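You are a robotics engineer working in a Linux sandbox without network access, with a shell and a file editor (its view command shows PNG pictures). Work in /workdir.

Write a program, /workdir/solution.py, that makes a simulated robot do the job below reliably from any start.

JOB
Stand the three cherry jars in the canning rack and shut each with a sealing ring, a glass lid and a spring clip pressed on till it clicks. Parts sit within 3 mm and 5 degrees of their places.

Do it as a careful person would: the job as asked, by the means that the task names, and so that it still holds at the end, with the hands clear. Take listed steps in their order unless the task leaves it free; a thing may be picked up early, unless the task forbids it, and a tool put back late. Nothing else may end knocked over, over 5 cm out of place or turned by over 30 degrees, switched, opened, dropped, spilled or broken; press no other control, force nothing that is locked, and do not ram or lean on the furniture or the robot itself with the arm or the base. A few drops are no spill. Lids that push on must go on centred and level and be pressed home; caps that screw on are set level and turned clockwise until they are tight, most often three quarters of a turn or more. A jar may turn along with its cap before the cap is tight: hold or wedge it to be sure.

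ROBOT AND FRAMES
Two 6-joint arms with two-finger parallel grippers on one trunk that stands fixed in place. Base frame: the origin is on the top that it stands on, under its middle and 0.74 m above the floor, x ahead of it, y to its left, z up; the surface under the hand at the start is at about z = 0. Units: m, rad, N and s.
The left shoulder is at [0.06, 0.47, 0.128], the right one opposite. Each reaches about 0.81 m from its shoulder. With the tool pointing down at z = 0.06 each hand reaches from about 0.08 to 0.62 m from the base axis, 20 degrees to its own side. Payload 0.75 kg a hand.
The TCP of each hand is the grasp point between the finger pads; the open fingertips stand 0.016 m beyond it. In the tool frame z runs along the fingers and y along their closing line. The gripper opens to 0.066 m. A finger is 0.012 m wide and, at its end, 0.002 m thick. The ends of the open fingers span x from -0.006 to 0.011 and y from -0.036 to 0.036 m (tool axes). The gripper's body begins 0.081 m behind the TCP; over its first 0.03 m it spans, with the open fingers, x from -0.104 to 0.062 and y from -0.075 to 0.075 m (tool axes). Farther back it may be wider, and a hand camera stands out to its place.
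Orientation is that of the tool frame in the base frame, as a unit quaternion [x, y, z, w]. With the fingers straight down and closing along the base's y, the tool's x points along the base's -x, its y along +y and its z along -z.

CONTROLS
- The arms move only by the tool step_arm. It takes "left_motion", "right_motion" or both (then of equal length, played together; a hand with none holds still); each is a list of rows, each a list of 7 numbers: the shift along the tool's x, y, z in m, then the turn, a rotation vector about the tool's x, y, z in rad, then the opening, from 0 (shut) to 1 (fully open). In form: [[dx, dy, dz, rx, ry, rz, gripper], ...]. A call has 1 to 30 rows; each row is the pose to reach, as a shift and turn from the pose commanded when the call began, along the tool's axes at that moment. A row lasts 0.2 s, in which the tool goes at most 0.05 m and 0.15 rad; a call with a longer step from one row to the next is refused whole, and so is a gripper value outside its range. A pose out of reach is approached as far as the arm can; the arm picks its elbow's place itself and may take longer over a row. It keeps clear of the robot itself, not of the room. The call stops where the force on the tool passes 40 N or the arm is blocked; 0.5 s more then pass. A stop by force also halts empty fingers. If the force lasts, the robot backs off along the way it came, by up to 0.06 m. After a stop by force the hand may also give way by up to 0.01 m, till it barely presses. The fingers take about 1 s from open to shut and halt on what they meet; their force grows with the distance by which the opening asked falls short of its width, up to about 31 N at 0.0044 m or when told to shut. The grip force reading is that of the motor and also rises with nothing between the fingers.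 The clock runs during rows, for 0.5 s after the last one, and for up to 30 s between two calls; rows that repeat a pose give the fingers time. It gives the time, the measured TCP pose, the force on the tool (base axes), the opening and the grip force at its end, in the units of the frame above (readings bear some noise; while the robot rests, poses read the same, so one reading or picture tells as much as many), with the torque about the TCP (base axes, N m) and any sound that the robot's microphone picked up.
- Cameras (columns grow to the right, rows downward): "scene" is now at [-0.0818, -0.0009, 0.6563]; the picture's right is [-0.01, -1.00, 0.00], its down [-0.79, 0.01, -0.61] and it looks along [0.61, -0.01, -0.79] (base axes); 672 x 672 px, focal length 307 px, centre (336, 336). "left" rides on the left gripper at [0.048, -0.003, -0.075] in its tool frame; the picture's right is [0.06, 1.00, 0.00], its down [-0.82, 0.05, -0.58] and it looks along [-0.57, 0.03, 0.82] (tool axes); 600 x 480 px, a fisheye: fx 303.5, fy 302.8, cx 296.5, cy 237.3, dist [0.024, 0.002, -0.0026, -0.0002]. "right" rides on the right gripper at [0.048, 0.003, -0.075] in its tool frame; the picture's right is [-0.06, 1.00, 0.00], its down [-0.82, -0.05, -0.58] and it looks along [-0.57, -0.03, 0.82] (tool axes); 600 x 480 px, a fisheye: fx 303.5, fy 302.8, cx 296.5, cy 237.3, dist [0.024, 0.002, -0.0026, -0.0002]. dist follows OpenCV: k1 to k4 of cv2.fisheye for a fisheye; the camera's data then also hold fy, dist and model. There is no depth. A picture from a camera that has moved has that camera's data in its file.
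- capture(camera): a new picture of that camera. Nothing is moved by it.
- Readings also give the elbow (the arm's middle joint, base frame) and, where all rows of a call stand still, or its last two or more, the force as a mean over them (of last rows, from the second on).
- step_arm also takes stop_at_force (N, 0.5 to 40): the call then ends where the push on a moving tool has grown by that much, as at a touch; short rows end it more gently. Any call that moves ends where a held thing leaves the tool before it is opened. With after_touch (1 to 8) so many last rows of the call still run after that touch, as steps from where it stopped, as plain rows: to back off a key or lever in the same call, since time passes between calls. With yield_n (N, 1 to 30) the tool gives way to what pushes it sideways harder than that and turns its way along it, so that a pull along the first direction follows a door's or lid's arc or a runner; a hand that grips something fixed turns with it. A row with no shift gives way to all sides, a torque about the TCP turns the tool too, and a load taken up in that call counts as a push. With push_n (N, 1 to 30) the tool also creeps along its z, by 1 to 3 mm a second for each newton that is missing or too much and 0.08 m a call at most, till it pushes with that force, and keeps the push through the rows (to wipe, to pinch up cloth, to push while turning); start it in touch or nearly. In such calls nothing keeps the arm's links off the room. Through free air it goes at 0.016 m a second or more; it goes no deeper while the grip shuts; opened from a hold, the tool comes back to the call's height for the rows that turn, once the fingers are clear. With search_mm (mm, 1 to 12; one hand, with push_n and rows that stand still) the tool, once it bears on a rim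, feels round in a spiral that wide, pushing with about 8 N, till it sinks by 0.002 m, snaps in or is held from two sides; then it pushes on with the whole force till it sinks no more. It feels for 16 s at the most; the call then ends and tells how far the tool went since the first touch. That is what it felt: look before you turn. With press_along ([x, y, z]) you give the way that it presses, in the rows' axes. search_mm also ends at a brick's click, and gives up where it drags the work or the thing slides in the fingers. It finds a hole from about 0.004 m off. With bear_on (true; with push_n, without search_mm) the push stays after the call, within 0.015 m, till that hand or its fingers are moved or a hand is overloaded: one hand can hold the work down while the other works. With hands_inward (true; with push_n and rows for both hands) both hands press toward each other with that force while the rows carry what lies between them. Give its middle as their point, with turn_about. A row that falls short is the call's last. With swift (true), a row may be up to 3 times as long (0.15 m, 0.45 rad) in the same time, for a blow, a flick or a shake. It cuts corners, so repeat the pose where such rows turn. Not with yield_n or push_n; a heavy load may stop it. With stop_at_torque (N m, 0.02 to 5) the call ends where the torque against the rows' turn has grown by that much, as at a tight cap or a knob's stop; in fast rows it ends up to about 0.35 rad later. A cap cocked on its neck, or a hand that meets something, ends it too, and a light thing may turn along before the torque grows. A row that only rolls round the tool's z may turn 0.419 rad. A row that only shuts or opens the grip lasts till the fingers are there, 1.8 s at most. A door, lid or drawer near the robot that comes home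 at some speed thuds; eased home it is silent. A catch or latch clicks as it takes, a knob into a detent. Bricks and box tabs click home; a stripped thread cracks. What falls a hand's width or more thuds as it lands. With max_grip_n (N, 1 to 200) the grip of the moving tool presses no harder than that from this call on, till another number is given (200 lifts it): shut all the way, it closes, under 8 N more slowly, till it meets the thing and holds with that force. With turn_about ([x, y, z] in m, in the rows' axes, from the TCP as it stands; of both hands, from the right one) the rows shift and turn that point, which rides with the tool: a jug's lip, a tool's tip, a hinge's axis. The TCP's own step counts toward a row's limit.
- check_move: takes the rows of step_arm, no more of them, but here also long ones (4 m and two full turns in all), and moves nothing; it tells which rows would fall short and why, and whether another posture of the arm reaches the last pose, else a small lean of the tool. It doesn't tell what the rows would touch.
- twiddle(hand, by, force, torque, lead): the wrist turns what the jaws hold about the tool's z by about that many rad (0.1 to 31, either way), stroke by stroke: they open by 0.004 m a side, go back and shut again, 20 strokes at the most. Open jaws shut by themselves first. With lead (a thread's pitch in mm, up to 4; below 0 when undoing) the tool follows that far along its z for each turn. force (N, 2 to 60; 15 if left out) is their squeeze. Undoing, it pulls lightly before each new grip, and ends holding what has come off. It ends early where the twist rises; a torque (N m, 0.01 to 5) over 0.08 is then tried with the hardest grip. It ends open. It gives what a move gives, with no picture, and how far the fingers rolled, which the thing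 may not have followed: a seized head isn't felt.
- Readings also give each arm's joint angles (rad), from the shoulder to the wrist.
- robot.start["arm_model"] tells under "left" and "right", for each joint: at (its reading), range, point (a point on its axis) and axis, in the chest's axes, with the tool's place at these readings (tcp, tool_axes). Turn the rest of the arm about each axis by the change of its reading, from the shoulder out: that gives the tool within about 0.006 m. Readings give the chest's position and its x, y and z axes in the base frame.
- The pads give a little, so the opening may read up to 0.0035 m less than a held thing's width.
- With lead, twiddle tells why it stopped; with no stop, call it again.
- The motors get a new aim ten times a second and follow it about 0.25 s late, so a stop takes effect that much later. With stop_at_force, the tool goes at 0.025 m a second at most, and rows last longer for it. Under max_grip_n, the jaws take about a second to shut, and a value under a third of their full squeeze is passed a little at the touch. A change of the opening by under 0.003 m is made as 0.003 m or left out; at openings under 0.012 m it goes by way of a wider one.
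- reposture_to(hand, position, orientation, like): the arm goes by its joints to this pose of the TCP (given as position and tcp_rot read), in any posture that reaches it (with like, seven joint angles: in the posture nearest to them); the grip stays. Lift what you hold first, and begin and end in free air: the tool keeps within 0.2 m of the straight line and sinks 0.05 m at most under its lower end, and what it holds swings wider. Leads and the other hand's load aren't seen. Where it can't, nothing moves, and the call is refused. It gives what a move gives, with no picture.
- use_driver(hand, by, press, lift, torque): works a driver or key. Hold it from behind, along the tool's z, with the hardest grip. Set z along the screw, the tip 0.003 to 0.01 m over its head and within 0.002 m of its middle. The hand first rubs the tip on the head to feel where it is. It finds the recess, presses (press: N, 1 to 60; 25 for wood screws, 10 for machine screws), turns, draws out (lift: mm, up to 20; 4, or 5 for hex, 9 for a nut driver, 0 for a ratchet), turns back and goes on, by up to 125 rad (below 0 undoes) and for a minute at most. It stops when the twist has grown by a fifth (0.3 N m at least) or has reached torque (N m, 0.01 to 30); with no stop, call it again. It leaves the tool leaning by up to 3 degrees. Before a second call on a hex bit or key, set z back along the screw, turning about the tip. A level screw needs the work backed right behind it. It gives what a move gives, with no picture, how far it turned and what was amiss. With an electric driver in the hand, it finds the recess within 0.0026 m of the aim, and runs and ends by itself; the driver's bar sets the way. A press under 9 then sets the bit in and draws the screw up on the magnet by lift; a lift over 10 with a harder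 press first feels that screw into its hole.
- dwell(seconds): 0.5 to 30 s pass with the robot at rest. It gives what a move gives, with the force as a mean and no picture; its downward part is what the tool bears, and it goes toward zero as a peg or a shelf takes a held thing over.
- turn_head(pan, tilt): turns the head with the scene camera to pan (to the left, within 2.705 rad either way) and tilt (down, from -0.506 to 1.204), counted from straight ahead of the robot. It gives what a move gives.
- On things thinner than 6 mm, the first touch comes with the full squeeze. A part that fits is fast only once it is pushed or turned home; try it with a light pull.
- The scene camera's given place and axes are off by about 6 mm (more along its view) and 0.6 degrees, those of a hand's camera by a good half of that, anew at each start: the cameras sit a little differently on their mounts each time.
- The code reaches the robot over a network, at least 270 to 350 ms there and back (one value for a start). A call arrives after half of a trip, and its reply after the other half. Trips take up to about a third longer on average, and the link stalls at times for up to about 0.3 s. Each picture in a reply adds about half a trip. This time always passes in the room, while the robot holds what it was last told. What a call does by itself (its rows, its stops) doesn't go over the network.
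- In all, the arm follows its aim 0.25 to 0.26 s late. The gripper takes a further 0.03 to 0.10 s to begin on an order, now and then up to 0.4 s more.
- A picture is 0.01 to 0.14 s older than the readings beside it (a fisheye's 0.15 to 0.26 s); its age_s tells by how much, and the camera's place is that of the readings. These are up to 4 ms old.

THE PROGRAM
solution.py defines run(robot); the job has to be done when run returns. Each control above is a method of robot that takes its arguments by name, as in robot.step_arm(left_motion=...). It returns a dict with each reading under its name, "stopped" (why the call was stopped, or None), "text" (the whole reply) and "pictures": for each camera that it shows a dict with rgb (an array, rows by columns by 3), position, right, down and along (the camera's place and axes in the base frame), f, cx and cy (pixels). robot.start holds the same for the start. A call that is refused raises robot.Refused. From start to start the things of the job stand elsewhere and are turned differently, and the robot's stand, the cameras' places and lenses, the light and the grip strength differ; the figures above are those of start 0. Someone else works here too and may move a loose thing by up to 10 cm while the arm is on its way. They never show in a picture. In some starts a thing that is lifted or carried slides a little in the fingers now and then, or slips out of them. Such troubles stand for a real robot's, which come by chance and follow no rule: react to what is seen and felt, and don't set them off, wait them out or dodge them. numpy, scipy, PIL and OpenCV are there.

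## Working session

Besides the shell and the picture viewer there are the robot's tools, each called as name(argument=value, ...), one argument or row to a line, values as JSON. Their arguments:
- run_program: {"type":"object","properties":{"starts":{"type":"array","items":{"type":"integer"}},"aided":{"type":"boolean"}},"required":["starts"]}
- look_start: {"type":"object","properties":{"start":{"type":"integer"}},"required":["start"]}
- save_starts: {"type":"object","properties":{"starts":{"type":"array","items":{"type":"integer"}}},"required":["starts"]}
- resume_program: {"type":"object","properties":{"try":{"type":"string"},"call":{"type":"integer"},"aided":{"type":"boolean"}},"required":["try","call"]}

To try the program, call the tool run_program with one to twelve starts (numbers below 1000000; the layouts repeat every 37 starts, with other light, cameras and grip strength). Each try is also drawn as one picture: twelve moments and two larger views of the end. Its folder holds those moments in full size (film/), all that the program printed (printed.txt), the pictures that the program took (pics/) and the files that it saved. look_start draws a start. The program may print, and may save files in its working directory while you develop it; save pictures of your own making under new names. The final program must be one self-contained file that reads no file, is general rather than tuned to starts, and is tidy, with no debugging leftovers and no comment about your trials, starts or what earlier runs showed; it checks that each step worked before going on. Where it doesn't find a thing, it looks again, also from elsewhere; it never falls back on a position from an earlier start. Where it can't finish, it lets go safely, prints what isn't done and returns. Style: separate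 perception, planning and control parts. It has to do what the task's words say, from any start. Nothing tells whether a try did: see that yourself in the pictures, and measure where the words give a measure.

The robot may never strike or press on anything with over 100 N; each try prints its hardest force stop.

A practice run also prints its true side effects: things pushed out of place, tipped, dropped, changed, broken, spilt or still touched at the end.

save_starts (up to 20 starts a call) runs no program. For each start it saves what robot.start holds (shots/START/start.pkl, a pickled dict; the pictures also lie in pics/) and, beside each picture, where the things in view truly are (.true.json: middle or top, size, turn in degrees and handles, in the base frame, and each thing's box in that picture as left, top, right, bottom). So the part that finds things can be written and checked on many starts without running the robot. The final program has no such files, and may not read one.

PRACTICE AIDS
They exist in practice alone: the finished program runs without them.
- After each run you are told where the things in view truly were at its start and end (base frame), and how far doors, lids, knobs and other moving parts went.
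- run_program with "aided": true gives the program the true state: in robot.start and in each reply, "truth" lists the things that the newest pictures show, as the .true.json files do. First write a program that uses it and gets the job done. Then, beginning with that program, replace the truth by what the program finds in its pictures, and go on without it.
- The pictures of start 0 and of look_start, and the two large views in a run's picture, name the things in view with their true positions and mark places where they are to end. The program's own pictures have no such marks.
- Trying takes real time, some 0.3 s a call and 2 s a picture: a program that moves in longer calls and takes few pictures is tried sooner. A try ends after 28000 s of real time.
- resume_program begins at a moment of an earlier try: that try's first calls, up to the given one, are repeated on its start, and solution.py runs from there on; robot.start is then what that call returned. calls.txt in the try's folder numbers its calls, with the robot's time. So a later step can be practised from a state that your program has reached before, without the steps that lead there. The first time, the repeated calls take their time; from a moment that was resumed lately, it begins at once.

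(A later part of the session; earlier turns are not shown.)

```bash
cd /workdir; cat dev/src/70_workcell* dev/src/80_scout*
```

```text
@dataclass
class Load:
    """A thing in a hand, its pose in the tool frame, and the opening at which it was gripped."""
    thing: Thing
    grasp: Grasp
    hold: np.ndarray
    width: float


class Workcell:
    """Both arms among the things that are known: moves through free air, and looks."""

    def __init__(self, robot):
        self.link = Link(robot)
        self.arms = self.link.arms
        self.models = {side: arm.model for side, arm in self.arms.items()}
        self.fixtures = robot_fixtures([arm.nominal.shoulder for arm in self.arms.values()])
        self.world = World()
        self.unexplored = [Box(pose(), (1.0, 1.0, 0.1)), Box(pose(X), (0.52, 1.0, 0.2))]
        self.parked = set()

    def other(self, arm):
        return next(other for other in self.arms.values() if other is not arm)

    def obstacles(self, without=None):
        shapes, missing = self.world.shapes(without) + self.fixtures + self.unexplored, self.world.missing
        if missing is not None:
            height = JAR_HEIGHT if missing.kind == "jar" else 0.04
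            shapes.append(Drum(pose(missing.position * (1, 1, 0)), 0.14, 0.0, height))
        return shapes

    def planner(self, arm, without=None):
        other, load = self.other(arm), arm.load
        shapes = self.obstacles(without) + arm_shapes(other.model, other.q)
        if load is None:
            return Planner(arm.model, shapes, arm.opening)
        return Planner(arm.model, shapes, arm.width, apply(load.hold, HULLS[load.thing.kind]))

    def go(self, arm, q, without=None):
        """Move to joint angles along a free path."""
        if q is None or not np.isfinite(q).all():
            raise Trouble(f"the {arm.side} arm can't get to where it is needed")
        self.parked.discard(arm)
        arm.travel(self.planner(arm, without).route(arm.q, q), 0.04 if arm.load is None else 0.028)

    def park(self, arm):
        if arm not in self.parked:
            shoulder = arm.nominal.shoulder
            outward = 0.5 * np.sign(shoulder[1])
            self.go(arm, arm.model.joints(
                pose(shoulder * (1, 1, 0) + 0.22 * heading(outward) + 0.28 * Z, tool_axes(outward))))
            self.parked.add(arm)

    def open_hand(self, arm):
        """Take the fingers out of the camera's way, if there is room for that."""
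        if arm.opening < FULL_OPENING and Planner(arm.model, self.obstacles()).clearance(arm.q)[0] > 0.005:
            arm.grip(FULL_OPENING)

    def free_arm(self, side):
        """The arm of that side, with the other one out of its way."""
        self.park(self.other(self.arms[side]))
        return self.arms[side]

    def nearest_side(self, point):
        """The arm for a look at a point: the one that is out already, unless it is far from it."""
        return min(SIDES, key=lambda side: norm(point - self.arms[side].nominal.shoulder)
                   + 0.15 * (self.arms[side] in self.parked))

    def look(self, arm, target):
        """A picture from where the hand is; near the rack it also tells where the rack stands."""
        view = arm.look()
        if self.world.on_rack(target):
            view.rack = locate_rack(view, self.world.rack)
            if view.rack is not None:
                self.world.furniture["rack"] = view.rack
        return view

    def look_at(self, arm, target, distance, seen=(), **wishes):
        """Go and take a picture of target, from another side than the views in seen."""
        planner, eyes = self.planner(arm), [view.eye for view in seen]
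        postures = (plan_view(planner, arm.q, target, distance + more, eyes, **wishes) for more in (0.0, 0.05, 0.12))
        self.go(arm, next((q for q in postures if q is not None), None))
        return self.look(arm, target)

    def withdraw(self):
        """Take both hands clear of everything."""
        for arm in self.arms.values():
            self.park(arm)

    def overview(self):
        """A picture of the whole table from the head, with both arms out of the way."""
        self.withdraw()
        self.link.call("turn_head", pan=0.0, tilt=0.95)
        picture = self.link.picture("scene")
        return View(picture, given_camera(picture))


# =====================================================================================
# The job
# =====================================================================================

class Scout:
    """Learns the arms' errors and finds the things, and finds them again when they have moved."""

    TABLE = ((0.0, -0.68), (0.7, 0.68))
    SPOTS = ((0.22, 0.53), (0.44, 0.52), (0.5, 0.28), (0.44, 0.06), (0.18, 0.06), (0.09, 0.22), (0.26, 0.3))
    STAGGERS = (0.04, -0.04, 0.0, 0.08, -0.08)
    CALIBRATION_VIEWS = 7
    LIKELY = {"jar": 0.15, "ring": 0.22, "lid": 0.22, "clip": 0.24}
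    CERTAIN = {"jar": 0.25, "ring": 0.3, "lid": 0.28, "clip": 0.3}
    # How far off its seat a part may be measured: sideways, in height and in tilt.
    LIMITS = {"jar": (0.003, 0.003, rad(4)), "ring": (0.0015, 0.0013, rad(2.2)),
              "lid": (0.002, 0.002, rad(3.5)), "clip": (0.0022, 0.005, rad(8))}

    def __init__(self, cell):
        self.cell, self.world = cell, cell.world
        self.fruitless = Counter()

    def explore(self):
        """Learn the arms' errors at the rack, then look over the whole table for the parts."""
        for _ in range(3):
            self.take_overview()
            if self.calibrate():
                break
        else:
            raise Trouble("the hand cameras don't make out the rack")
        views, plans = self.survey(self.table_spots(0.0))
        self.measure_furniture(views)
        found = {kind: self.candidates(kind, views, plans, 3, []) for kind in SEATS}
        found["jar"] = distinct(found["jar"] + [Thing("jar", jar.frame, jar.score / 2) for jar in self.world.loose])
        self.world.loose = [thing for things in found.values() for thing in things[:3]]
        self.cell.unexplored = []

    def take_overview(self):
        """Find the furniture and the jars roughly."""
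        view = self.cell.overview()
        for name in ("rack", "ring board", "clip board", "pot", "leaflet"):
            found = find(name, [view], [Plan(*self.TABLE, 0.004)], 1)
            if found and found[0].score > 0.25:
                self.world.furniture[name] = found[0].frame
        if "rack" not in self.world.furniture:
            raise Trouble("the rack is not to be seen")
        self.world.loose = [jar for jar in find("jar", [view], [Plan(*self.TABLE, 0.002)], 3)[:3]
                            if jar.score > self.LIKELY["jar"]]
        self.cell.unexplored = [Box(pose(), (1.0, 1.0, 0.03 if len(self.world.loose) == 3 else JAR_HEIGHT))]

    def calibrate(self):
        """Look at the rack's holes from many postures; tells whether one model fits all the views."""
        calibration = Calibration(self.cell.models, self.world.rack)
        for side in SIDES:
            arm, used = self.cell.free_arm(side), 0
            lens = View(self.cell.link.start["pictures"][side], pose())
            postures = rack_viewpoints(self.cell.planner(arm), calibration.rack[:3, 3], 60)
            for _ in range(2 * self.CALIBRATION_VIEWS):
                gains = [calibration.gain(side, q, lens) - travel(arm.q, q) for q in postures]
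                self.cell.go(arm, postures.pop(np.argmax(gains)))
                view = arm.look()
                match = match_holes(view, calibration.rack, *((0.04, 0.125, 0.09) if used < 2 else (0.02, 0.05, 0.03)))
                if match is not None:
                    used += 1
                    if calibration.add(side, arm.q, view, *match[:2]) > 1.0:
                        return False
                    self.world.furniture["rack"] = calibration.rack
                if used == self.CALIBRATION_VIEWS:
                    break
            else:
                return False
        return True

    def table_spots(self, stagger):
        """Points that cover the table, each with the arm that is to look at it."""
        return [(side, np.array([x + stagger, sign * (y + stagger), 0.0]))
                for side, sign in (("right", -1), ("left", 1)) for x, y in self.SPOTS]

    def survey(self, spots):
        """Views of those spots that can be looked at, and the plans that they cover."""
        views, plans = [], []
        for side, spot in spots:
            with suppress(Trouble):
                self.cell.open_hand(self.cell.arms[side])
                views.append(self.cell.look_at(self.cell.free_arm(side), spot, 0.3, slant=0.0))
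                plans.append(Plan.around(spot, 0.17, 0.0015))
        if not views:
            raise Trouble("the hands can't look round")
        return views, plans

    def measure_furniture(self, views):
        """Make the places of the furniture exact, with a look of their own for the tall things."""
        furniture = self.world.furniture
        for name in sorted(furniture.keys() - {"rack"}):
            centre = furniture[name][:3, 3]
            good = best_views(views, centre, 4)
            if name in ("pot", "leaflet"):
                front = centre - (POT_RADIUS * X if name == "pot" else 0.0)
                good = [self.cell.look_at(self.cell.free_arm(self.cell.nearest_side(front)), front, 0.33, along=X)]
            found = place(place(Thing(name, furniture[name]), good, 0.012, 8), good, 0.002) if good else None
            if found and found.score > 0.2:
                furniture[name] = found.frame

    def candidates(self, kind, views, plans, count, known):
        """Likely things of a kind in the views, other than those known; best first."""
        taken = [thing.position for thing in known if thing.kind == kind or kind == "lid"]
        if kind == "lid":
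            taken += list(apply(self.world.rack, CUPS))
        else:
            taken += [self.world.part(kind, cup).position
                      for cup, stack in enumerate(self.world.stacks) if kind in stack]
        return [thing for thing in find(kind, views, plans, count + len(taken)) if thing.score > self.LIKELY[kind]
                and all(norm((thing.position - other)[:2]) > 0.025 for other in taken)]

    def fallen(self, kind, views, plan, without=None):
        """Likely things of a kind that lie anyhow on a plan, other than those known; best first."""
        barred = self.cell.fixtures + [shape for name in self.world.furniture.keys() & {"pot", "leaflet"}
                                       for shape in furniture_shapes(name, self.world.furniture[name])]
        barred += [Drum(pose(middle(thing)), 0.015, -0.015, 0.015)
                   for thing in self.world.things(without) if thing.kind == kind]
        return [thing for thing in find_fallen(kind, views, plan, self.world, without)
                if thing.score > 0.75 * self.LIKELY[kind]
                and (middle(thing)[2] < 0.07 or self.world.on_rack(thing.position))
                and min(shape.distance(middle(thing)) for shape in barred) > 0.008]

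    def inspect(self, thing, side):
        """Measure a loose thing from close by; returns the views, or None if it is not there."""
        arm, views = self.cell.free_arm(side), []
        for _ in range(3):
            views.append(self.cell.look_at(arm, middle(thing), 0.17, views))
            if len(views) > 1 + thing.guessed:
                found = self.measure(thing, views)
                if found.score > self.CERTAIN[thing.kind]:
                    thing.frame, thing.score, thing.guessed = found.frame, found.score, False
                    return views
        return None

    def measure(self, thing, views):
        """The thing as the views show it, at or near the place where it is taken to be."""
        align_views(views, self.world.rack)
        kind, options = thing.kind, [self.fitted(thing, views)]
        if thing.guessed or options[0].score < 1.3 * self.CERTAIN[kind]:
            plan = Plan.around(middle(thing), 0.04, 0.001)
            others = [other for other in self.world.loose if other is not thing]
            guesses = [Thing(kind, self.world.seat(kind, cup) @ spin) for cup in self.world.seats_near(thing, 0.04)
                       for spin in about_z(9 if kind == "clip" else 1)]
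            guesses += self.fallen(kind, views, plan, thing)[:1]
            guesses += self.candidates(kind, views, [plan] * len(views), 1, others)[:1]
            options = options[thing.guessed:] + [self.fitted(guess, views) for guess in guesses]
        return max(options, key=by_score, default=Thing(kind, thing.frame))

    def fitted(self, thing, views):
        ring = self.world.ring_under(thing)
        state = "gone" if ring is None else ring_state(ring, views)
        if state != "gone":
            # The ring shows more plainly than the glass over it, so the lid is known by veiling the ring.
            return Thing("lid", thing.frame, 0.5 * (state == "veiled"))
        rough = place(thing, views, 0.002, 9)
        return max(place(rough, views, 0.001, 7), rough, key=by_score)

    def confirm(self, arm, thing, views):
        """Take a last look at a thing that the hand is poised over."""
        view = self.cell.look(arm, thing.position)
        if self.world.ring_under(thing) is not None:
            return
        align_views(views + [view], self.world.rack)
        seen = place(thing, views + [view], 0.001)
        score, share = likeness(look_of(seen), seen.frame, view)
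        if share > 0.3 and score < 0.4 * thing.score:
            raise Trouble("it has moved")
        thing.frame = seen.frame

    def sits(self, arm, thing, cup):
        """Look whether a part that was just let go sits as it should."""
        views = [self.cell.look(arm, thing.position)]
        if thing.kind in ("jar", "lid"):
            thing.frame = self.world.seat(thing.kind, cup)
        for _ in range(2):
            views.append(self.cell.look_at(arm, middle(thing), 0.17, views, slant=0.6))
            seen = self.measure(thing, views)
            if seen.score > self.LIKELY[thing.kind]:
                thing.frame = seen.frame
                off = inv(self.world.seat(thing.kind, cup)) @ seen.frame
                errors = norm(off[:2, 3]), abs(off[2, 3]), angle_between(off[:3, 2], Z)
                if np.less(errors, self.LIMITS[thing.kind]).all():
                    return thing.kind != "lid" or ring_state(self.world.part("ring", cup), views) == "veiled"
        return False

    def check_top(self, cup, views):
        """Make sure that the ring or lid on top in a cup is still there; if not, it is missing from now on."""
        ring, kind = self.world.part("ring", cup), list(self.world.stacks[cup])[-1]
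        if kind == "lid":
            there = ring_state(ring, views) == "veiled"
        else:
            seen = place(ring, views, 0.001, 3)
            score = max(likeness(LOOKS["ring"], seen.frame, view)[0] for view in views)
            there = score > self.LIKELY["ring"] and norm((seen.position - ring.position)[:2]) < 0.003
        if not there:
            self.world.missing = self.world.unstack(cup)
            raise Trouble(f"the {kind} under it is no longer in its place")

    def search(self, kind):
        """Find a thing that is missing, and count it among the loose ones."""
        try:
            for thing in self.hints(kind) if self.fruitless[kind] < len(self.STAGGERS) else []:
                thing.guessed = True
                self.world.loose.append(thing)
                with suppress(Trouble):
                    if self.inspect(thing, self.cell.nearest_side(thing.position)):
                        return thing
                self.world.loose.remove(thing)
        finally:
            self.world.missing = None
        self.fruitless[kind] += 1
        raise Trouble(f"no {kind} is to be found")

    def hints(self, kind):
        """Guesses at a missing thing: on a seat under the place where it was last, round that, then anywhere."""
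        last = self.world.missing
        if last is not None:
            yield from (Thing(kind, self.world.seat(kind, cup)) for cup in self.world.seats_near(last, 0.06))
            side, foot = self.cell.nearest_side(last.position), last.position * (1, 1, 0)
            views, plans = self.survey([(side, foot + 0.05 * step) for step in spokes(3)])
            align_views(views, self.world.rack)
            yield from distinct(self.candidates(kind, views, plans, 2, self.world.loose)
                                + self.fallen(kind, views, Plan.around(foot, 0.14, 0.005)))[:3]
        views, plans = self.survey(self.table_spots(self.STAGGERS[self.fruitless[kind]]))
        found = self.candidates(kind, views, plans, 2, self.world.loose)
        for view, plan in zip(views, plans):
            found += self.fallen(kind, best_views(views, np.r_[plan.xy.mean((0, 1)), 0.0], 3) or [view], plan)
        yield from distinct(found)[:4]

    def find_rack(self, arm):
        """Look at the rack from above, wherever within a hand's width it has gone."""
        views = []
        for _ in range(2):
            views.append(self.cell.look_at(arm, self.world.rack[:3, 3], 0.3, views))
            if views[-1].rack is not None:
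                return
            for guess in find("rack", views[-1:], [Plan.around(self.world.rack[:3, 3], 0.14, 0.002)], 1)[:1]:
                swing = wrap(bearing(guess.frame[:, 0]) - bearing(self.world.rack[:, 0]), 2 * np.pi / 3)
                rack = locate_rack(views[-1], flat_pose(*guess.position, bearing(self.world.rack[:, 0]) + swing))
                if rack is not None:
                    self.world.furniture["rack"] = rack
                    return
        raise Trouble("the rack is not to be found")
```

```bash
cd /workdir; cat dev/src/90_job*
```

```text
class Job:
    """Puts the parts in their places one by one, and checks each."""

    MOST_TRIES = 15
    LIFT = 0.025
    # The heights above its seat at which a part is centred on the way down; at the last it is let go.
    STOPS = {"jar": (0.026, 0.0), "ring": (0.009, 0.0045), "lid": (0.014, 0.0005), "clip": (0.032, 0.012, 0.0025)}
    PRESSES = (14, 20, 25, 29, 32, 35)

    def __init__(self, robot):
        self.cell = Workcell(robot)
        self.world = self.cell.world
        self.scout = Scout(self.cell)
        self.current = None

    @property
    def clicked(self):
        return "snap" in self.cell.link.heard

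    def do(self):
        """Go on till no step is left that is worth another try."""
        self.cell.link.take_over()
        self.scout.explore()
        tries = Counter()
        while True:
            steps = self.open_steps()
            name = next((name for name in steps if tries[name] < self.MOST_TRIES), None)
            if name is None:
                return
            tries[name] += 1
            try:
                self.let_go()
                if self.world.missing is None:
                    steps[name]()
                else:
                    self.recover(self.world.missing.kind)
            except MISHAPS as trouble:
                print(f"{name}: {trouble}")

    def open_steps(self):
        """What can be worked on next, by name: fallen parts, jars, rings, lids, then clips, the far ones first."""
        steps = {f"{thing.kind} among the jars": partial(self.dislodge, thing) for thing in self.world.lodged()}
        for height, kind in enumerate(SEATS):
            shoulder = self.cell.arms["left" if kind in ("jar", "clip") else "right"].nominal.shoulder
            for cup in np.argsort(-norm(apply(self.world.rack, CUPS) - shoulder, axis=1)):
                if len(self.world.stacks[cup]) == height:
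                    steps[f"{kind} for cup {cup + 1}"] = partial(self.advance, kind, cup)
        return steps

    def advance(self, kind, cup):
        """Bring a part one move nearer to being fast in its place."""
        if all(thing.kind != kind for thing in self.world.loose):
            self.recover(kind)
            return
        if self.current not in self.world.loose or self.current.kind != kind:
            self.current = self.choose(kind)
        self.bring(self.current, cup)

    def dislodge(self, thing):
        """Take a fallen part off the rack, but before it the topmost of the things that are in its way."""
        top = max([thing] + [other for other in self.world.loose if self.world.on_rack(middle(other), 0.0)],
                  key=lambda other: middle(other)[2])
        if top in self.world.lodged():
            cup = plan_room(self.cell.models, self.world, self.cell.fixtures, top)
            if cup is not None:
                top = self.world.unstack(cup)
                self.world.loose.append(top)
        self.bring(top, None)

    def bring(self, thing, cup):
        """Make one move with a thing towards its seat in a cup or, with no cup, towards the table."""
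        move, views = self.prepare(thing, cup)
        arm = self.cell.free_arm(move.side)
        self.pick(arm, thing, move, views)
        if move.final and cup is not None:
            self.seat(arm, cup, move)
        else:
            self.set_down(arm, move.goal)

    def recover(self, kind):
        """Find a missing part; one that has fallen squarely on to a seat may stay there."""
        self.current = thing = self.scout.search(kind)
        for cup in self.world.seats_near(thing, 0.004):
            self.accept(self.cell.free_arm(self.cell.nearest_side(thing.position)), thing, cup)

    def choose(self, kind):
        """The loose thing of a kind to go on with: one that is on the rack, else the easiest to pick up."""
        def price(thing):
            picks = Handling(self.cell.models, self.cell.obstacles(thing), kind).picks(thing)
            return min(least(picks), 9.0) - thing.score - 5 * self.world.on_rack(thing.position)

        return min((thing for thing in self.world.loose if thing.kind == kind), key=price)

    def plan(self, thing, cup):
        """The next move with a thing; where nothing else will do, the fingers may graze what is round it."""
        handlings = [Handling(self.cell.models, self.cell.obstacles(thing), thing.kind, graze) for graze in GRAZES]
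        if cup is None:
            goals = handlings[0].clearings(thing)
        else:
            goals = plan_seatings(self.cell.models, self.world, self.cell.fixtures, thing.kind, cup, thing)
        moves = (handling.plan(thing, goals) for handling in handlings)
        return next((move for move in moves if move.side is not None), Move())

    def prepare(self, thing, cup):
        """Measure a thing and plan its next move."""
        views = self.scout.inspect(thing, self.plan(thing, cup).side or self.cell.nearest_side(thing.position))
        if views is None:
            self.world.loose.remove(thing)
            self.world.missing = thing
            raise Trouble("it is not where it was seen")
        move = self.plan(thing, cup)
        if move.side is None:
            self.current = None
            raise Trouble("there is no way to move it")
        return move, views

    def pick(self, arm, thing, move, views):
        """Grip a thing as the move has it, and lift it."""
        grasp, spin = move.grasp, inv(thing.frame) @ move.source
        planned, entry = move.source @ grasp.tool, move.source[:3, :3] @ grasp.entry
        thing.failed += (planned[:3, :3],)
        arm.grip(grasp.opening)
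        self.cell.go(arm, arm.model.joints(shifted(planned, entry + APPROACH * Z)))
        self.scout.confirm(arm, thing, views)
        thing.frame = thing.frame @ spin
        goal, up = thing.frame @ grasp.tool, unit(entry)
        arm.settle(shifted(goal, entry), TIP)
        if arm.lower(goal, TIP, up=up) > 0.003:
            arm.shift(entry)
            raise Trouble("the fingers don't get down round it")
        hold = inv(arm.tool) @ thing.frame
        arm.grip(0.0, grasp.force)
        if abs(arm.width - grasp.width) > min(0.003, 0.6 * grasp.width):
            arm.grip(grasp.opening)
            arm.shift(entry)
            raise Trouble("the fingers did not close on it as they should")
        self.world.loose.remove(thing)
        arm.take(Load(thing, grasp, centred(hold, grasp), arm.width))
        arm.shift(self.LIFT * unit(up + Z))
        self.check_hold(arm)
        thing.failed = ()

    def check_hold(self, arm, views=()):
        """Make sure that the thing is still held, and see how it sits in the fingers now."""
        load = arm.load
        if not arm.holding:
            raise Trouble("it has slipped out of the fingers")
        if views:
            seen = place_held(Thing(load.thing.kind, arm.tool @ load.hold), views, arm.tool)
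            if seen.score > self.scout.LIKELY[seen.kind]:
                load.hold = inv(arm.tool) @ seen.frame

    def carry(self, arm, goal, height):
        """Bring the held thing above a goal, keeping to the pose that it is to have there."""
        self.cell.go(arm, arm.model.joints(shifted(goal, height * Z) @ inv(arm.load.hold)))

    def set_down(self, arm, goal):
        """Lay the held thing on the table."""
        kind = arm.load.thing.kind
        self.carry(arm, goal, HEADROOM[kind])
        self.check_hold(arm, [self.cell.look(arm, goal[:3, 3])])
        tool, point = goal @ inv(arm.load.hold), arm.load.hold[:3, 3]
        arm.settle(shifted(tool, 0.012 * Z), point, 0.003)
        arm.lower(tool, point, 0.002)
        self.release(arm)

    def release(self, arm):
        """Open the fingers and lift them clear; the thing counts as loose there, or as missing if it had gone."""
        load = arm.load
        load.thing.frame = arm.tool @ load.hold
        if arm.holding:
            self.world.loose.append(load.thing)
        else:
            self.world.missing = load.thing
        arm.take(None)
        arm.grip(load.grasp.opening)
        closing = arm.tool[:3, 1]
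        arm.shift(HEADROOM[load.thing.kind] * unit(Z - closing[2] * closing))
        if self.world.missing is load.thing:
            raise Trouble("it has fallen")

    def seat(self, arm, cup, move):
        """Put the held part on its seat."""
        thing, kind = arm.load.thing, arm.load.thing.kind
        spin = flat_pose(0, 0, 0, bearing((inv(self.world.seat(kind, cup)) @ move.goal)[:, 0]))
        for _ in range(3):
            self.carry(arm, self.world.seat(kind, cup) @ spin, HEADROOM[kind])
            self.cell.link.heard.clear()
            if self.aim(arm, cup) and self.insert(arm, self.world.seat(kind, cup) @ spin):
                self.release(arm)
                self.accept(arm, thing, cup)
                return
        raise Trouble("it does not go down on to its seat")

    def aim(self, arm, cup):
        """Above a seat, see where rack and held part are; tells whether the seat is still below."""
        kind, helper = arm.load.thing.kind, self.cell.other(arm)
        seat = self.world.seat(kind, cup)[:3, 3]
        views = []
        if kind != "ring":
            held = apply(arm.tool @ arm.load.hold, HULLS[kind].mean(0))
            views.append(self.cell.look_at(helper, held - 0.01 * Z, 0.19, slant=0.85, along=arm.tool[:3, 1]))
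            arm.hide(views[0], [np.sign((views[0].eye - held) @ arm.tool[:3, 1])])
        views.append(self.cell.look(arm, seat))
        if kind == "ring":
            jar = place_under_ring(self.world.part("jar", cup), views[0])
            if jar.score > self.scout.CERTAIN["jar"]:
                self.world.stacks[cup]["jar"] = inv(self.world.rack) @ jar.frame
                views[0].rack = self.world.rack
        if all(view.rack is None for view in views):
            self.scout.find_rack(helper)
        align_views(views, self.world.rack)
        self.check_hold(arm, views)
        self.cell.park(helper)
        if norm(self.world.seat(kind, cup)[:3, 3] - seat) > 0.006:
            return False
        if kind in ("lid", "clip"):
            self.scout.check_top(cup, views)
        return True

    def insert(self, arm, goal):
        """Lower the held part on to a goal; if it does not get there, lift it again and say so."""
        kind, hold = arm.load.thing.kind, arm.load.hold
        tool, point = goal @ inv(hold), hold[:3, 3]
        arm.settle(shifted(tool, self.STOPS[kind][0] * Z), point)
        for height in self.STOPS[kind][1:]:
            left = arm.lower(shifted(tool, height * Z), point, 0.0025 if kind in ("jar", "lid") else 0.001)
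            self.check_hold(arm)
            if left > 0.004:
                arm.shift((HEADROOM[kind] - height - left) * Z)
                return False
        if kind == "ring":
            arm.trim(tool, point, 0.0004)
        elif kind != "clip":
            arm.rest()
        return True

    def press(self, part, forces):
        """Press on a part with shut fingers, harder and harder till it clicks; returns how much too high it stays."""
        side, tool = plan_press(self.cell.models, self.cell.obstacles(), part)
        arm, before = self.cell.free_arm(side), self.world.rack
        arm.grip(0.0, 10)
        self.cell.go(arm, arm.model.joints(shifted(tool, 0.03 * Z)))
        self.cell.look(arm, part.position)
        tool = self.world.rack @ inv(before) @ tool
        try:
            arm.settle(shifted(tool, 0.009 * Z), TIP)
            arm.lower(shifted(tool, -0.003 * Z), TIP)
            for force in forces:
                if not self.clicked:
                    arm.press(force)
        except Trouble as trouble:
            print(f"While pressing on the {part.kind}: {trouble}")
        excess = arm.miss(tool, TIP)[2]
        arm.shift(0.03 * Z)
        return excess

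    def accept(self, arm, thing, cup):
        """Count a part as being in its place if it is seen to sit there and stands the test of a press."""
        if not self.scout.sits(arm, thing, cup):
            raise Trouble("it does not sit as it should")
        if thing.kind == "lid":
            excess = self.press(thing, (8,))
            if abs(excess) > 0.003:
                thing.frame = shifted(thing.frame, np.sign(excess) * 0.003 * Z)
                raise Trouble("it does not lie flat on its ring")
        if thing.kind == "clip":
            self.press(thing, self.PRESSES)
            if not self.clicked:
                raise Trouble("it has not clicked")
        self.world.loose.remove(thing)
        self.world.stacks[cup][thing.kind] = inv(self.world.rack) @ thing.frame

    def let_go(self):
        """Set down what is still held, and lift the hands clear."""
        for arm in self.cell.arms.values():
            if arm.load is not None and arm.holding:
                self.set_aside(arm)
            if arm.load is not None:
                self.release(arm)
            if self.cell.planner(arm).clearance(arm.q)[0] < 0.01:
                with suppress(Trouble):
                    arm.shift(0.04 * Z)

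    def set_aside(self, arm):
        """Lay the held thing on a free spot or, failing that, back where it was."""
        load = arm.load
        handling = Handling(self.cell.models, self.cell.obstacles(), load.thing.kind)
        for rest in RESTS[load.thing.kind][::-1 if load.thing.kind == "clip" else 1]:
            stages = handling.stages(rest)
            away = norm(stages[:, :2, 3] - arm.tool[:2, 3], axis=1)
            releases = handling.releases(stages, away, rest.tilts)
            for _, goal in handling.landings([(arm.side, load.grasp)], *releases).values():
                with suppress(Trouble):
                    self.set_down(arm, goal)
                if arm.load is None or not arm.holding:
                    return
        self.set_down(arm, load.thing.frame)

    def undone(self):
        return [f"{kind} for cup {cup + 1}"
                for cup, stack in enumerate(self.world.stacks) for kind in SEATS if kind not in stack]


def run(robot):
    job = Job(robot)
    for step in (job.do, job.let_go, job.cell.withdraw):
        try:
            step()
        except MISHAPS as trouble:
            print(f"Gave up: {trouble}")
    undone = job.undone()
    print("Not done: " + "; ".join(undone) if undone else "All three jars are in the rack and shut.")
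```

```bash
cd /workdir; cat dev/src/50_planning* dev/src/60_control*
```

```text
# =====================================================================================
# Planning
# =====================================================================================

@dataclass
class Box:
    frame: np.ndarray
    half: tuple

    def distance(self, points):
        beyond = np.abs((points - self.frame[:3, 3]) @ self.frame[:3, :3]) - self.half
        return norm(np.maximum(beyond, 0), axis=-1) + np.minimum(beyond.max(-1), 0)


@dataclass
class Drum:
    """A cylinder about the z axis of a frame."""
    frame: np.ndarray
    radius: float
    bottom: float
    top: float

    def distance(self, points):
        local = (points - self.frame[:3, 3]) @ self.frame[:3, :3]
        out = np.hypot(local[..., 0], local[..., 1]) - self.radius
        up = np.maximum(local[..., 2] - self.top, self.bottom - local[..., 2])
        return np.hypot(np.maximum(out, 0), np.maximum(up, 0)) + np.minimum(np.maximum(out, up), 0)


@dataclass
class Rod:
    start: np.ndarray
    end: np.ndarray
    radius: float

    def distance(self, points):
        along, offset = self.end - self.start, points - self.start
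        share = np.clip((offset * along).sum(-1) / (along * along).sum(-1), 0, 1)
        return norm(offset - share[..., None] * along, axis=-1) - self.radius


def box_points(low, high, spacing):
    """Points over the surface of a box."""
    lines = [np.linspace(a, b, int(np.ceil((b - a) / spacing)) + 1) for a, b in zip(low, high)]
    grid = np.stack(np.meshgrid(*lines), -1).reshape(-1, 3)
    return grid[(np.isclose(grid, low) | np.isclose(grid, high)).any(1)]


def drum_points(radius, low, high):
    return np.concatenate([radius * spokes(12) + height * Z
                           for height in np.linspace(low, high, int((high - low) / 0.03) + 2)])


FINGER_TIP = 0.016
TIP = np.array([0.003, 0.0, FINGER_TIP])
FULL_OPENING = 0.066
# Cross-sections of a finger: place along the tool's z, least and greatest x, thickness.
FINGER_SECTIONS = np.array([[-0.081, -0.02, 0.02, 0.03], [-0.052, -0.028, 0.029, 0.032],
                            [-0.04, -0.023, 0.023, 0.029], [-0.02, -0.014, 0.018, 0.02],
                            [0.0, -0.008, 0.013, 0.0095], [FINGER_TIP, -0.003, 0.009, 0.003]])
HAND_BODY = np.concatenate([box_points((-0.022, -0.078, -0.098), (0.022, 0.078, -0.075), 0.025),
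                            box_points((-0.118, -0.024, -0.135), (-0.04, 0.024, -0.096), 0.025),
                            box_points((0.042, -0.012, -0.092), (0.062, 0.012, -0.072), 0.02),
                            drum_points(0.04, -0.19, -0.1)])


def finger_points(width):
    points = []
    for z in (FINGER_TIP, 0.008, 0.0, -0.012, -0.026, -0.04, -0.052, -0.066):
        low, high, thick = (np.interp(z, FINGER_SECTIONS[:, 0], FINGER_SECTIONS[:, k]) for k in (1, 2, 3))
        points += [(x, sign * (width / 2 + y), z)
                   for x in (low, high) for y in (0.0, thick) for sign in (-1, 1)]
    return np.array(points)


def hand_points(width, load=None):
    """Points over the hand and its load, and the room that each is to be given."""
    points = np.concatenate([HAND_BODY, finger_points(width)])
    room = np.interp(points[:, 2], (-0.07, FINGER_TIP), (0.007, 0.0))
    if load is None:
        return points, room
    return np.r_[points, load], np.r_[room, np.zeros(len(load))]


def robot_fixtures(shoulders):
    """The bounds of the space over the table, the head's pole and the feet of the arms."""
    shapes = [Box(pose(centre), (1.0, 1.0, 1.0)) for centre in (1.78 * X, -1.35 * X, 1.75 * Y, -1.75 * Y)]
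    shapes += [Drum(pose(), 0.055, 0.0, 0.12), Rod(0.1 * Z, np.array([-0.09, 0.0, 0.6]), 0.03)]
    for shoulder in shoulders:
        foot = pose(shoulder * (1, 1, 0))
        shapes += [Drum(foot, 0.105, 0.0, 0.02), Drum(foot, 0.07, 0.0, 0.16),
                   Box(foot @ pose((-0.12, 0.0, 0.04)), (0.09, 0.06, 0.04))]
    return shapes


def arm_shapes(model, q):
    """An arm as an obstacle for the other."""
    (elbow, wrist, _), tool = model.nominal.chain(q), model.tool(q)
    return [Rod(model.nominal.shoulder, elbow, 0.07), Rod(elbow, wrist, 0.06),
            Rod(wrist, tool[:3, 3], 0.05), Box(tool @ pose((-0.02, 0, -0.08)), (0.1, 0.09, 0.065))]


class Planner:
    """Collision checks and paths for one arm with its fingers and load as they are."""

    JOINT_MARGINS = np.array([0.12, 0.12, 0.12, 0.12, 0.12, 0.06])
    LEAST_ELBOW, LEAST_WRIST = 0.5, 0.25
    MOST_FOREARM_ROLL = 1.75
    MARGIN, LOADED_MARGIN = 0.025, 0.017
    LINK_RADIUS = 0.045
    GUARD_RADIUS = 0.122  # the robot itself keeps its hands this far from their feet
    STEPS = np.array([0.03, 0.03, 0.04, 0.08, 0.08, 0.12])
    GRID = np.array([0.025, 0.025, 0.0125])

    def __init__(self, model, obstacles, width=FULL_OPENING, load=None):
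        self.model, self.obstacles = model, obstacles
        self.upright, self.most_tilt = Z, np.pi
        self.points, self.room = hand_points(width, load)
        self.bare = len(self.points) - (0 if load is None else len(load))
        foot = model.nominal.shoulder * (1, 1, 0)
        self.guard = Rod(foot, foot + 0.04 * Z, self.GUARD_RADIUS)
        self.low = model.nominal.low + self.JOINT_MARGINS
        self.high = model.nominal.high - self.JOINT_MARGINS
        self.low[[2, 3, 4]] = self.LEAST_ELBOW, -self.MOST_FOREARM_ROLL, self.LEAST_WRIST
        self.high[3] = self.MOST_FOREARM_ROLL

    def allowed(self, q, slack=0.0):
        return np.all((q >= self.low - slack) & (q <= self.high + slack), -1)

    def clearance(self, path):
        """The least gap to anything, for each set of joint angles."""
        path = np.atleast_2d(path)
        elbow, wrist, read = self.model.nominal.chain(path)
        tools = self.model.tool(path)
        hand, as_read = (self.points @ frames[:, :3, :3].transpose(0, 2, 1) + frames[:, None, :3, 3]
                         for frames in (tools, read))
        shares = np.linspace(0, 1.05, 8)[:, None]
        forearm = elbow[:, None] + shares * (wrist - elbow)[:, None]
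        upper_arm = Rod(self.model.nominal.shoulder, elbow[:, None], self.LINK_RADIUS)
        gaps = (np.minimum(hand[..., 2] + 0.002, upper_arm.distance(hand)) - self.room).min(1)
        gaps = np.minimum(gaps, self.guard.distance(as_read[:, :self.bare]).min(1))
        probes = np.concatenate([forearm, (tools[:, :3, 3] - 0.06 * tools[:, :3, 2])[:, None]], 1)
        for shape in self.obstacles:
            distances = shape.distance(probes)
            gaps = np.minimum(gaps, distances[:, :-1].min(1) - self.LINK_RADIUS)
            near = distances[:, -1] < gaps + 0.16
            if near.any():
                gaps[near] = np.minimum(gaps[near], (shape.distance(hand[near]) - self.room).min(1))
        return gaps

    def _levelled(self, path):
        """The same places of the wrist with the hand turned so that its load tilts no more than it may."""
        if self.most_tilt >= np.pi:
            return path
        tools = self.model.tool(path)
        up = tools[:, :3, :3] @ self.upright
        excess = np.maximum(np.arccos(np.clip(up[:, 2:], -1, 1)) - self.most_tilt, 0)
        axes = Rotation.from_rotvec(np.nan_to_num(unit(np.cross(up, Z)) * excess)).as_matrix() @ tools[:, :3, :3]
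        return self.model.joints(
            pose(tools[:, :3, 3] + Kinematics.HAND * (axes[:, :, 2] - tools[:, :3, 2]), axes))

    def _between(self, first, second):
        count = int(np.nan_to_num(np.abs(second - first) / self.STEPS).max()) + 2
        return self._levelled(np.linspace(first, second, count))

    def _free(self, first, second, room):
        path = self._between(first, second)
        return (self.allowed(path[1:-1], self.JOINT_MARGINS).all() and np.abs(np.diff(path, axis=0)).max() < 0.3
                and (self.clearance(path) > room(path)).all())

    def route(self, start, goal):
        """Joint angles along a free path, which keeps less than the margin only near its ends."""
        tools, gaps = self.model.tool(np.array([start, goal])), self.clearance([start, goal])
        self.low, self.high = np.minimum(self.low, start), np.maximum(self.high, start)
        self.upright, loaded = tools[0, 2, :3], self.bare < len(self.points)
        margin = self.LOADED_MARGIN if loaded else self.MARGIN
        for growth, tilt in ((0.3, 0.02), (0.1, 0.15), (0.0, 0.35)):
            def room(path):
                away = norm(self.model.tool(path)[:, None, :3, 3] - tools[:, :3, 3], axis=2)
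                return np.minimum(margin, (gaps - 0.002 + growth * np.maximum(away - 0.03, 0)).min(1))

            self.most_tilt = angle_between(self.upright, tools[1, 2, :3]) + tilt if loaded else np.pi
            far = norm(tools[1, :3, 3] - tools[0, :3, 3]) > 0.07
            for corners in itertools.chain(self._low_way(start, goal) if loaded and far else [],
                                           self._ways(start, goal, room)):
                if all(self._free(a, b, room) for a, b in zip(corners, corners[1:])):
                    self._straighten(corners, room)
                    return np.concatenate([[start]] + [self._between(a, b)[1:] for a, b in zip(corners, corners[1:])])
        raise Trouble("there is no free way for the arm")

    def _low_way(self, start, goal):
        """Corners of the path on which a fall would do the load least harm: low, and over bare table."""
        centre = self.points[self.bare:].mean(0)
        tools = self.model.tool(self._levelled(np.linspace(start, goal, 30)))
        ends = np.array([apply(tool, centre) for tool in self.model.tool(np.array([start, goal]))])
        lines = map(np.arange, ends.min(0) - (0.125, 0.125, 0.0125), ends.max(0) + (0.13, 0.13, 0.09), self.GRID)
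        places = np.r_[ends, np.stack(np.meshgrid(*lines), -1).reshape(-1, 3)]
        away = norm(places[:, None] - ends, axis=2)
        axes = tools[np.rint(29 * away[:, 0] / away.sum(1)).astype(int), :3, :3]
        q = np.r_[[start, goal], self.model.joints(pose(places - axes @ centre, axes))[2:]]
        usable = self.allowed(q, 0.05) | (np.arange(len(q)) < 2)
        places, q = places[usable], q[usable]
        clutter = sum(ramp(shape.distance(places * (1, 1, 0) + 0.01 * Z), 0.04, 0.0) for shape in self.obstacles)
        price = 1 + places[:, 2] / 0.04 + 2 * clutter + (np.maximum(self.MARGIN - self.clearance(q), 0) / 0.0015) ** 2
        a, b = cKDTree(places / self.GRID).query_pairs(1.8, output_type="ndarray").T
        lengths = norm(places[a] - places[b], axis=1) + 0.02 * np.abs(q[a] - q[b]).sum(1)
        graph = coo_matrix(((price[a] + price[b]) * lengths + 1e-9, (a, b)), shape=(len(q), len(q)))
        onward, way = csgraph.dijkstra(graph, directed=False, indices=1, return_predecessors=True)[1], [0]
        while onward[way[-1]] >= 0:
            way.append(onward[way[-1]])
        return [list(q[way])] if way[-1] == 1 else []

    def _ways(self, start, goal, room):
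        """Corners of paths to try: straight, over the top, then by way of random postures."""
        yield [start, goal]
        for lift in (0.07, 0.14, 0.22, 0.32, 0.45):
            yield [start, *self._levelled(np.array([start, goal]) + (0, -lift, 0, 0, lift / 2, 0)), goal]
        random, reached = np.random.default_rng(0), ([], [])
        for attempt in range(300):
            end, spread = (start, goal)[attempt % 2], min(1.0, 0.1 + attempt / 100)
            stray = random.normal(size=6) * (0.5, 0.4, 0.4, 0.4, 0.4, 0.6) - (0, 0.5, 0.1, 0, -0.3, 0)
            via = end + random.uniform() ** 2 * (start + goal - 2 * end) + spread * stray
            via = self._levelled(np.clip(via, self.low, self.high)[None])[0]
            if not self.allowed(via) or self.clearance(via) <= room(via[None]):
                continue
            ahead, behind = (next((way for way in [[first]] + ways[-4:] if self._free(way[-1], via, room)), None)
                             for first, ways in zip((start, goal), reached))
            if ahead and behind:
                yield ahead + [via] + behind[::-1]
            for way, ways in zip((ahead, behind), reached):
                ways += [way + [via]] if way else []

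    def _straighten(self, corners, room):
        for _, k in itertools.product(range(3), range(1, len(corners) - 1)):
            corner = self._levelled((corners[k - 1] + 6 * corners[k] + corners[k + 1])[None] / 8)[0]
            if self._free(corners[k - 1], corner, room) and self._free(corner, corners[k + 1], room):
                corners[k] = corner

    def best(self, tools, near, margin, costs=0.0):
        """Joint angles for the cheapest of some tool poses that is in reach and clear, or None."""
        q = self.model.joints(np.array(tools))
        prices = np.where(self.allowed(q), travel(near, q) + strain(q) + costs, np.inf)
        return next((q[k] for k in np.argsort(prices)[:np.isfinite(prices).sum()]
                     if self.clearance(q[k])[0] > margin), None)

    def landing(self, tools, rise, costs=0.0, graze=0.0):
        """Cost and index of the cheapest tool pose that, entered from rise away, cuts into nothing by over graze."""
        leans = np.arccos(np.clip(-tools[:, 2, 2], -1, 1))
        prices = np.where(leans < 1.35, 0.3 * leans ** 2 + costs, np.inf)
        index = np.flatnonzero(np.isfinite(prices))
        index = index[(tools[index, 2, :3] @ self.points.T - self.room).min(1) + tools[index, 2, 3] > -0.002 - graze]
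        best = (np.inf, None)
        if len(index) == 0:
            return best
        q, above = self.model.joints(tools[index]), self.model.joints((pose(rise) @ tools)[index])
        fits = self.allowed(q) & self.allowed(above) & (np.abs(above - q).max(1) < 0.7)
        prices = np.where(fits, prices[index] + strain(q), np.inf)
        for k in np.argsort(prices):
            if prices[k] >= best[0]:
                break
            gap = self.clearance(np.linspace(q[k], above[k], 4)).min()
            if gap > -graze:
                best = min(best, (prices[k] + 60 * max(0.0, 0.005 - gap), index[k]))
        return best


def strain(q):
    """A price for postures that are stretched, twisted or near the straight wrist."""
    return (0.6 * np.maximum(0, 1.1 - q[..., 2]) + 0.05 * q[..., 3] ** 2
            + 0.5 * np.maximum(0, 0.6 - q[..., 4]) + 0.2 * np.maximum(0, np.abs(q[..., 5]) - 2.4))


def travel(first, second):
    """A rough price of moving between two sets of joint angles."""
    return np.abs(second - first) @ (0.3, 0.3, 0.2, 0.15, 0.1, 0.1)


SIGHT = unit(np.array([-0.25, 0.0, 1.0]))


def viewing_pose(model, target, distance, azimuth, slant, roll):
    """A tool pose that shows target clear of the fingers, seen slanted towards azimuth."""
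    level = turn(1, -np.arctan2(SIGHT[0], SIGHT[2]))
    axes = tool_axes(azimuth, slant) @ turn(2, roll) @ level
    return pose(target - axes @ (model.mount[:3, 3] + distance * SIGHT), axes)


def plan_view(planner, q, target, distance, seen_from=(), slant=0.35, along=0 * X):
    """Joint angles for a clear look at target: about that slanted, along a line, and unlike earlier looks."""
    options = []
    for tilt, azimuth in itertools.product((0.1, 0.35, 0.6, 0.85, 1.05), np.arange(12) * np.pi / 6):
        back = np.cos(tilt) * Z - np.sin(tilt) * heading(azimuth)
        sight = target + np.linspace(0.035, distance, 20)[:, None] * back
        hidden = sum(shape.distance(sight).min() < 0.012 for shape in planner.obstacles)
        alike = sum(max(0.0, 0.75 - angle_between(back, eye - target)) for eye in seen_from)
        cost = abs(tilt - slant) + 2.0 * hidden + 3.0 * alike - 2.0 * abs(back @ along)
        options += [(viewing_pose(planner.model, target, distance, azimuth, tilt, roll), cost)
                    for roll in np.arange(8) * np.pi / 4]
    tools, costs = zip(*options)
    return planner.best(tools, q, 0.025, np.array(costs))


def rack_viewpoints(planner, centre, count):
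    """Joint angles for varied looks at the rack."""
    outward = bearing(centre - planner.model.nominal.shoulder)
    low, high = (0.19, outward - 1.8, 0.0, -np.pi), (0.34, outward + 1.8, 0.85, np.pi)
    draws = np.random.default_rng(0).uniform(low, high, (600, 4))
    q = planner.model.joints(np.array([viewing_pose(planner.model, centre, *draw) for draw in draws]))
    q = q[planner.allowed(q)]
    return list(q[planner.clearance(q) > 0.045][:count])


def pinch_pose(point, azimuth, lean):
    """The tool pose with the middle of the fingertips at point and a level closing line."""
    axes = tool_axes(azimuth, lean)
    return pose(point - axes @ TIP, axes)


# =====================================================================================
# Control
# =====================================================================================

class Link:
    """Calls to the robot; both arms learn from every reply, and all sounds are kept."""

    def __init__(self, robot):
        self.robot, self.start = robot, robot.start
        self.heard = []
        self.arms = {side: Arm(self, side) for side in SIDES}

    def call(self, control, **arguments):
        try:
            reply = getattr(self.robot, control)(**arguments)
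        except self.robot.Refused as refusal:
            raise Trouble(f"{control} was refused: {refusal}") from None
        self.heard += [reply["heard"]] if reply.get("heard") else []
        for arm in self.arms.values():
            if arm.side + "_position" in reply:
                arm.read(reply)
        return reply

    def picture(self, camera):
        return self.call("capture", camera=camera)["pictures"][camera]

    def take_over(self):
        """Give both arms known aims; they have none at the start, nor after a stop of either."""
        for arm in self.arms.values():
            arm.take_over()


class Arm:
    """Drives one arm, allowing for the sag and the friction of its soft joints."""

    STIFFNESS = np.array([140.0, 270.0, 240.0, 56.0, 108.0, 10.4])
    SAG = np.array([0.0, 0.0026, 0.002, 0.015, 0.012, 0.0])
    FRICTION = np.array([0.002, 0.006, 0.005, 0.0035, 0.0035, 0.0035])
    LOAD_FRICTION = np.array([0.0, 0.0011, 0.0004, 0.0, 0.002, 0.0])
    LEAST_MOVE = np.array([0.003, 0.002, 0.002, 0.001, 0.001, 0.002])
    ROW_SHIFT, ROW_TURN, MOST_ROWS = 0.048, 0.145, 30

    def __init__(self, link, side):
        self.link, self.side = link, side
        self.model = ArmModel(link.start, side)
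        self.nominal = self.model.nominal
        self.opening = FULL_OPENING
        self.load, self.payload = None, 0.0
        self.aim, self.aim_known = None, False
        self.read(link.start)

    @property
    def tool(self):
        return self.model.tool(self.q)

    @property
    def holding(self):
        return abs(self.width - self.load.width) < min(0.004, 0.6 * self.load.width)

    def take(self, load):
        self.load, self.payload = load, JAR_MASS if load and load.thing.kind == "jar" else 0.0

    def read(self, reply):
        """Take the joint angles that best agree with all the readings."""
        nominal, side = self.nominal, self.side
        coarse = np.array(reply[side + "_joint angles"])[nominal.JOINTS] * nominal.sign
        axes = Rotation.from_quat(reply[side + "_tcp_rot"]).as_matrix()

        def misfit(q):
            elbow, _, tool = nominal.chain(q)
            twist = tool[:3, :3].T @ axes
            return np.r_[(tool[:3, 3] - reply[side + "_position"]) / 1e-4,
                         (twist - twist.T)[[2, 0, 1], [1, 2, 0]] / 1.4e-3,
                         (elbow - reply[side + "_elbow"]) / 3e-4, (q - coarse) / 6e-4]

        value, slope = slopes(misfit, coarse, np.full(6, 1e-5))
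        self.q = coarse - np.linalg.lstsq(slope, value, rcond=None)[0]
        self.width = reply[side + "_gripper_width"]

    def _balanced(self, q):
        """The joint command that just bears the weight of arm and payload at q."""
        own = self.nominal.gravity(q)
        return q - self.SAG * own - (self.nominal.gravity(q, self.payload) - own) / self.STIFFNESS

    def _friction(self, q):
        return self.FRICTION + self.LOAD_FRICTION * np.abs(self.nominal.gravity(q, self.payload))

    def _commands(self, path):
        """Joint commands that lead through a path, each joint pulled on by its friction."""
        going, last, commands = np.zeros(6), self.q, []
        idle = np.abs(np.subtract(path, self.q)).max(0) < self.LEAST_MOVE
        for q in path:
            going, last = np.clip(going + (q - last) / self.LEAST_MOVE, -1, 1), q
            commands.append(np.where(idle, self._balanced(self.q), self._balanced(q) + going * self._friction(q)))
        return np.array(commands)

    def take_over(self):
        """Give the arm a known aim where it stands."""
        command = self._balanced(self.q)
        self.aim = self.nominal.forward(command)
        try:
            self.link.call("reposture_to", hand=self.side, position=self.aim[:3, 3].tolist(),
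                           orientation=Rotation.from_matrix(self.aim[:3, :3]).as_quat().tolist(),
                           like=np.insert(command * self.nominal.sign, 2, 0.0).tolist())
            self.aim_known = True
        except Trouble:
            self.aim_known = False

    def _send(self, aims, **options):
        """Play aims of the tool as rows, with rows between them where they lie far apart."""
        rows, last = [], self.aim
        for aim in aims:
            count = int(max(norm(aim[:3, 3] - last[:3, 3]) / self.ROW_SHIFT,
                            norm(to_rotvec(inv(last) @ aim)) / self.ROW_TURN)) + 1
            rows += [blend(last, aim, (k + 1) / count) for k in range(count)]
            last = aim
        for first in range(0, len(rows), self.MOST_ROWS):
            chunk = rows[first:first + self.MOST_ROWS]
            steps = inv(self.aim) @ np.array(chunk)
            motion = np.c_[steps[:, :3, 3], to_rotvec(steps), np.full(len(chunk), self.opening / FULL_OPENING)]
            reply = self.link.call("step_arm", **{self.side + "_motion": motion.tolist()}, **options)
            self.aim = chunk[-1]
            why = reply["stopped"] or next((reply[key] for key in reply if "out of reach" in key), None)
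            if why:
                self.link.take_over()
                raise Trouble(f"the {self.side} arm was stopped: {why}")

    def play(self, path, bias=0.0):
        """Go through joint angles, one set a row."""
        self._send(self.nominal.forward(self._commands(path) + bias))

    def timed(self, corners, pace):
        """Rows along a path in joint space that start and end gently; pace is in metres a row."""
        dense = np.concatenate([corners[:1]] + [
            np.linspace(a, b, int(np.abs(b - a).max() / 0.04) + 2)[1:] for a, b in zip(corners, corners[1:])])
        tools = self.nominal.forward(dense)
        lengths = np.maximum(norm(np.diff(tools[:, :3, 3], axis=0), axis=1),
                             norm(to_rotvec(inv(tools[:-1]) @ tools[1:]), axis=1) / 3.2)
        along = np.r_[0, np.cumsum(lengths + 1e-9)]
        count = max(2, int(np.ceil(along[-1] / pace)) + 1)
        speeds = np.minimum(1, np.minimum(np.arange(count) + 0.7, count - np.arange(count) - 0.3) / 1.7)
        marks = along[-1] * np.cumsum(speeds) / speeds.sum()
        return np.transpose([np.interp(marks, along, joint) for joint in dense.T])

    def travel(self, corners, pace=0.04):
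        """Follow a path through free air."""
        if not self.aim_known:
            self.take_over()
        self.play(self.timed(np.asarray(corners), pace))
        if norm(self.tool[:3, 3] - self.model.tool(corners[-1])[:3, 3]) > 0.02:
            self.take_over()
            raise Trouble(f"the {self.side} arm fell short of its goal")

    def straight(self, start, goal, pace):
        """Joint angles, one set a row, along a straight line between two tool poses."""
        length = max(norm(goal[:3, 3] - start[:3, 3]), norm(to_rotvec(inv(start) @ goal)) / 3.2)
        count = max(1, int(np.ceil(length / pace - 1e-6)))
        path = self.model.joints(np.array([blend(start, goal, (k + 1) / count) for k in range(count)]))
        if not np.all((path > self.nominal.low) & (path < self.nominal.high)):
            raise Trouble(f"a pose is out of the {self.side} arm's reach")
        return list(path)

    def shift(self, step, pace=0.006):
        """Move the tool along a straight line without turning it."""
        path = self.straight(self.tool, shifted(self.tool, step), pace)
        self.play(path + path[-1:] * 2)

    def miss(self, goal, point):
        """How far a point of the hand is from where it would be with the tool at goal."""
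        return apply(self.tool, point) - apply(goal, point)

    def _turns(self, point, step, first):
        """Turns of the joints from first on that move a point of the hand by step and turn the hand least.

        A step of two numbers leaves the point's height free.
        """
        levers = self.nominal.levers(self.q, apply(self.nominal.forward(self.q), point))[first:, :len(step)]
        slope = np.r_[levers.T, 0.03 * self.nominal.axes(self.q)[1][first:].T]
        return np.r_[np.zeros(first), np.linalg.lstsq(slope, np.r_[step, 0, 0, 0], rcond=None)[0]]

    def settle(self, goal, point, within=0.001):
        """Come down on to a pose in free air, again and again till a point of the hand is there."""
        q, above, bias = self.model.joints(goal), shifted(goal, 0.012 * Z), np.zeros(6)
        for _ in range(3):
            self.play(self.straight(self.tool, above, 0.012) + self.straight(above, goal, 0.004) + [q] * 2, bias)
            if norm(self.miss(goal, point) * (1, 1, 0.6)) < 0.003 and norm(to_rotvec(inv(goal) @ self.tool)) < 0.025:
                break
            bias += 0.7 * np.clip(q - self.q, -0.02, 0.02) * (0, 1, 1, 0, 1, 0)
        return self.trim(goal, point, within)

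    def trim(self, goal, point, within):
        """Take out a small level miss with the wrist alone, which backs off to come in at an even pace."""
        rising = self.nominal.levers(self.q, apply(self.nominal.forward(self.q), point))[:, 2]
        back = np.where(rising > 0, 1, -1) * (0, 0, 0, 1, 1, 0)
        bias, upper = -back * self._friction(self.q), self._balanced(self.q)[:3]
        for attempt in range(8):
            miss = self.miss(goal, point)
            if norm(miss[:2]) < within * (1 + attempt / 12):
                break
            q = self.q + self._turns(point, -miss[:2], 3)
            command = np.r_[upper, self._balanced(q)[3:]]
            self._send(self.nominal.forward(command + [0.016 * back, 0.006 * back, bias, bias]))
            bias = bias + (q - self.q) * np.abs(back) * max(0.3, 0.7 / (attempt + 1))
        return self.miss(goal, point)

    def lower(self, goal, point, within=0.001, up=Z):
        """Bring a point of the hand down to where it is with the tool at goal; returns the height left.

        The last millimetres are left to elbow and wrist, as the shoulder moves in jerks.
        """
        left = self.miss(goal, point) @ up
        for _ in range(3):
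            if left < within:
                break
            if left > 0.006:
                self.shift(-self.miss(goal, point), 0.004)
            else:
                self.play(self.q + np.outer((0.35, 0.7, 1, 1, 1), self._turns(point, -self.miss(goal, point), 2)))
            before, left = left, self.miss(goal, point) @ up
            if left > before - 0.0005:
                break
        return left

    def rest(self):
        """Aim at where the arm stands, so that no joint is left straining against its friction."""
        self._send([self.nominal.forward(self._balanced(self.q))] * 2)

    def grip(self, width, force=200):
        """Set the opening and wait for the fingers."""
        self.opening = float(np.clip(width, 0.0, FULL_OPENING))
        self._send([self.aim] * 3, max_grip_n=force)

    def press(self, force):
        """Push down with the fingertips on what they touch."""
        levers = self.nominal.levers(self.q, apply(self.nominal.forward(self.q), TIP))
        self._send([self.nominal.forward(self._balanced(self.q) - force * levers[:, 2] / self.STIFFNESS)] * 4)

    def look(self):
        """A picture of the hand's camera with the arm at rest."""
        self.rest()
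        view = View(self.link.picture(self.side), self.model.camera(self.q))
        view.tool = self.tool
        self.hide(view, (-1, 1))
        view.clear[view.clear.shape[0] * 5 // 6:] = 0.0
        return view

    def hide(self, view, signs):
        """Leave out of a view what the fingers on these sides of the tool cover."""
        fingers = np.r_[finger_points(self.width), [(-0.06, y, -0.06) for y in (-0.08, 0.08)]]
        for sign in signs:
            view.hide(apply(self.tool, fingers[fingers[:, 1] * sign >= 0]))
```

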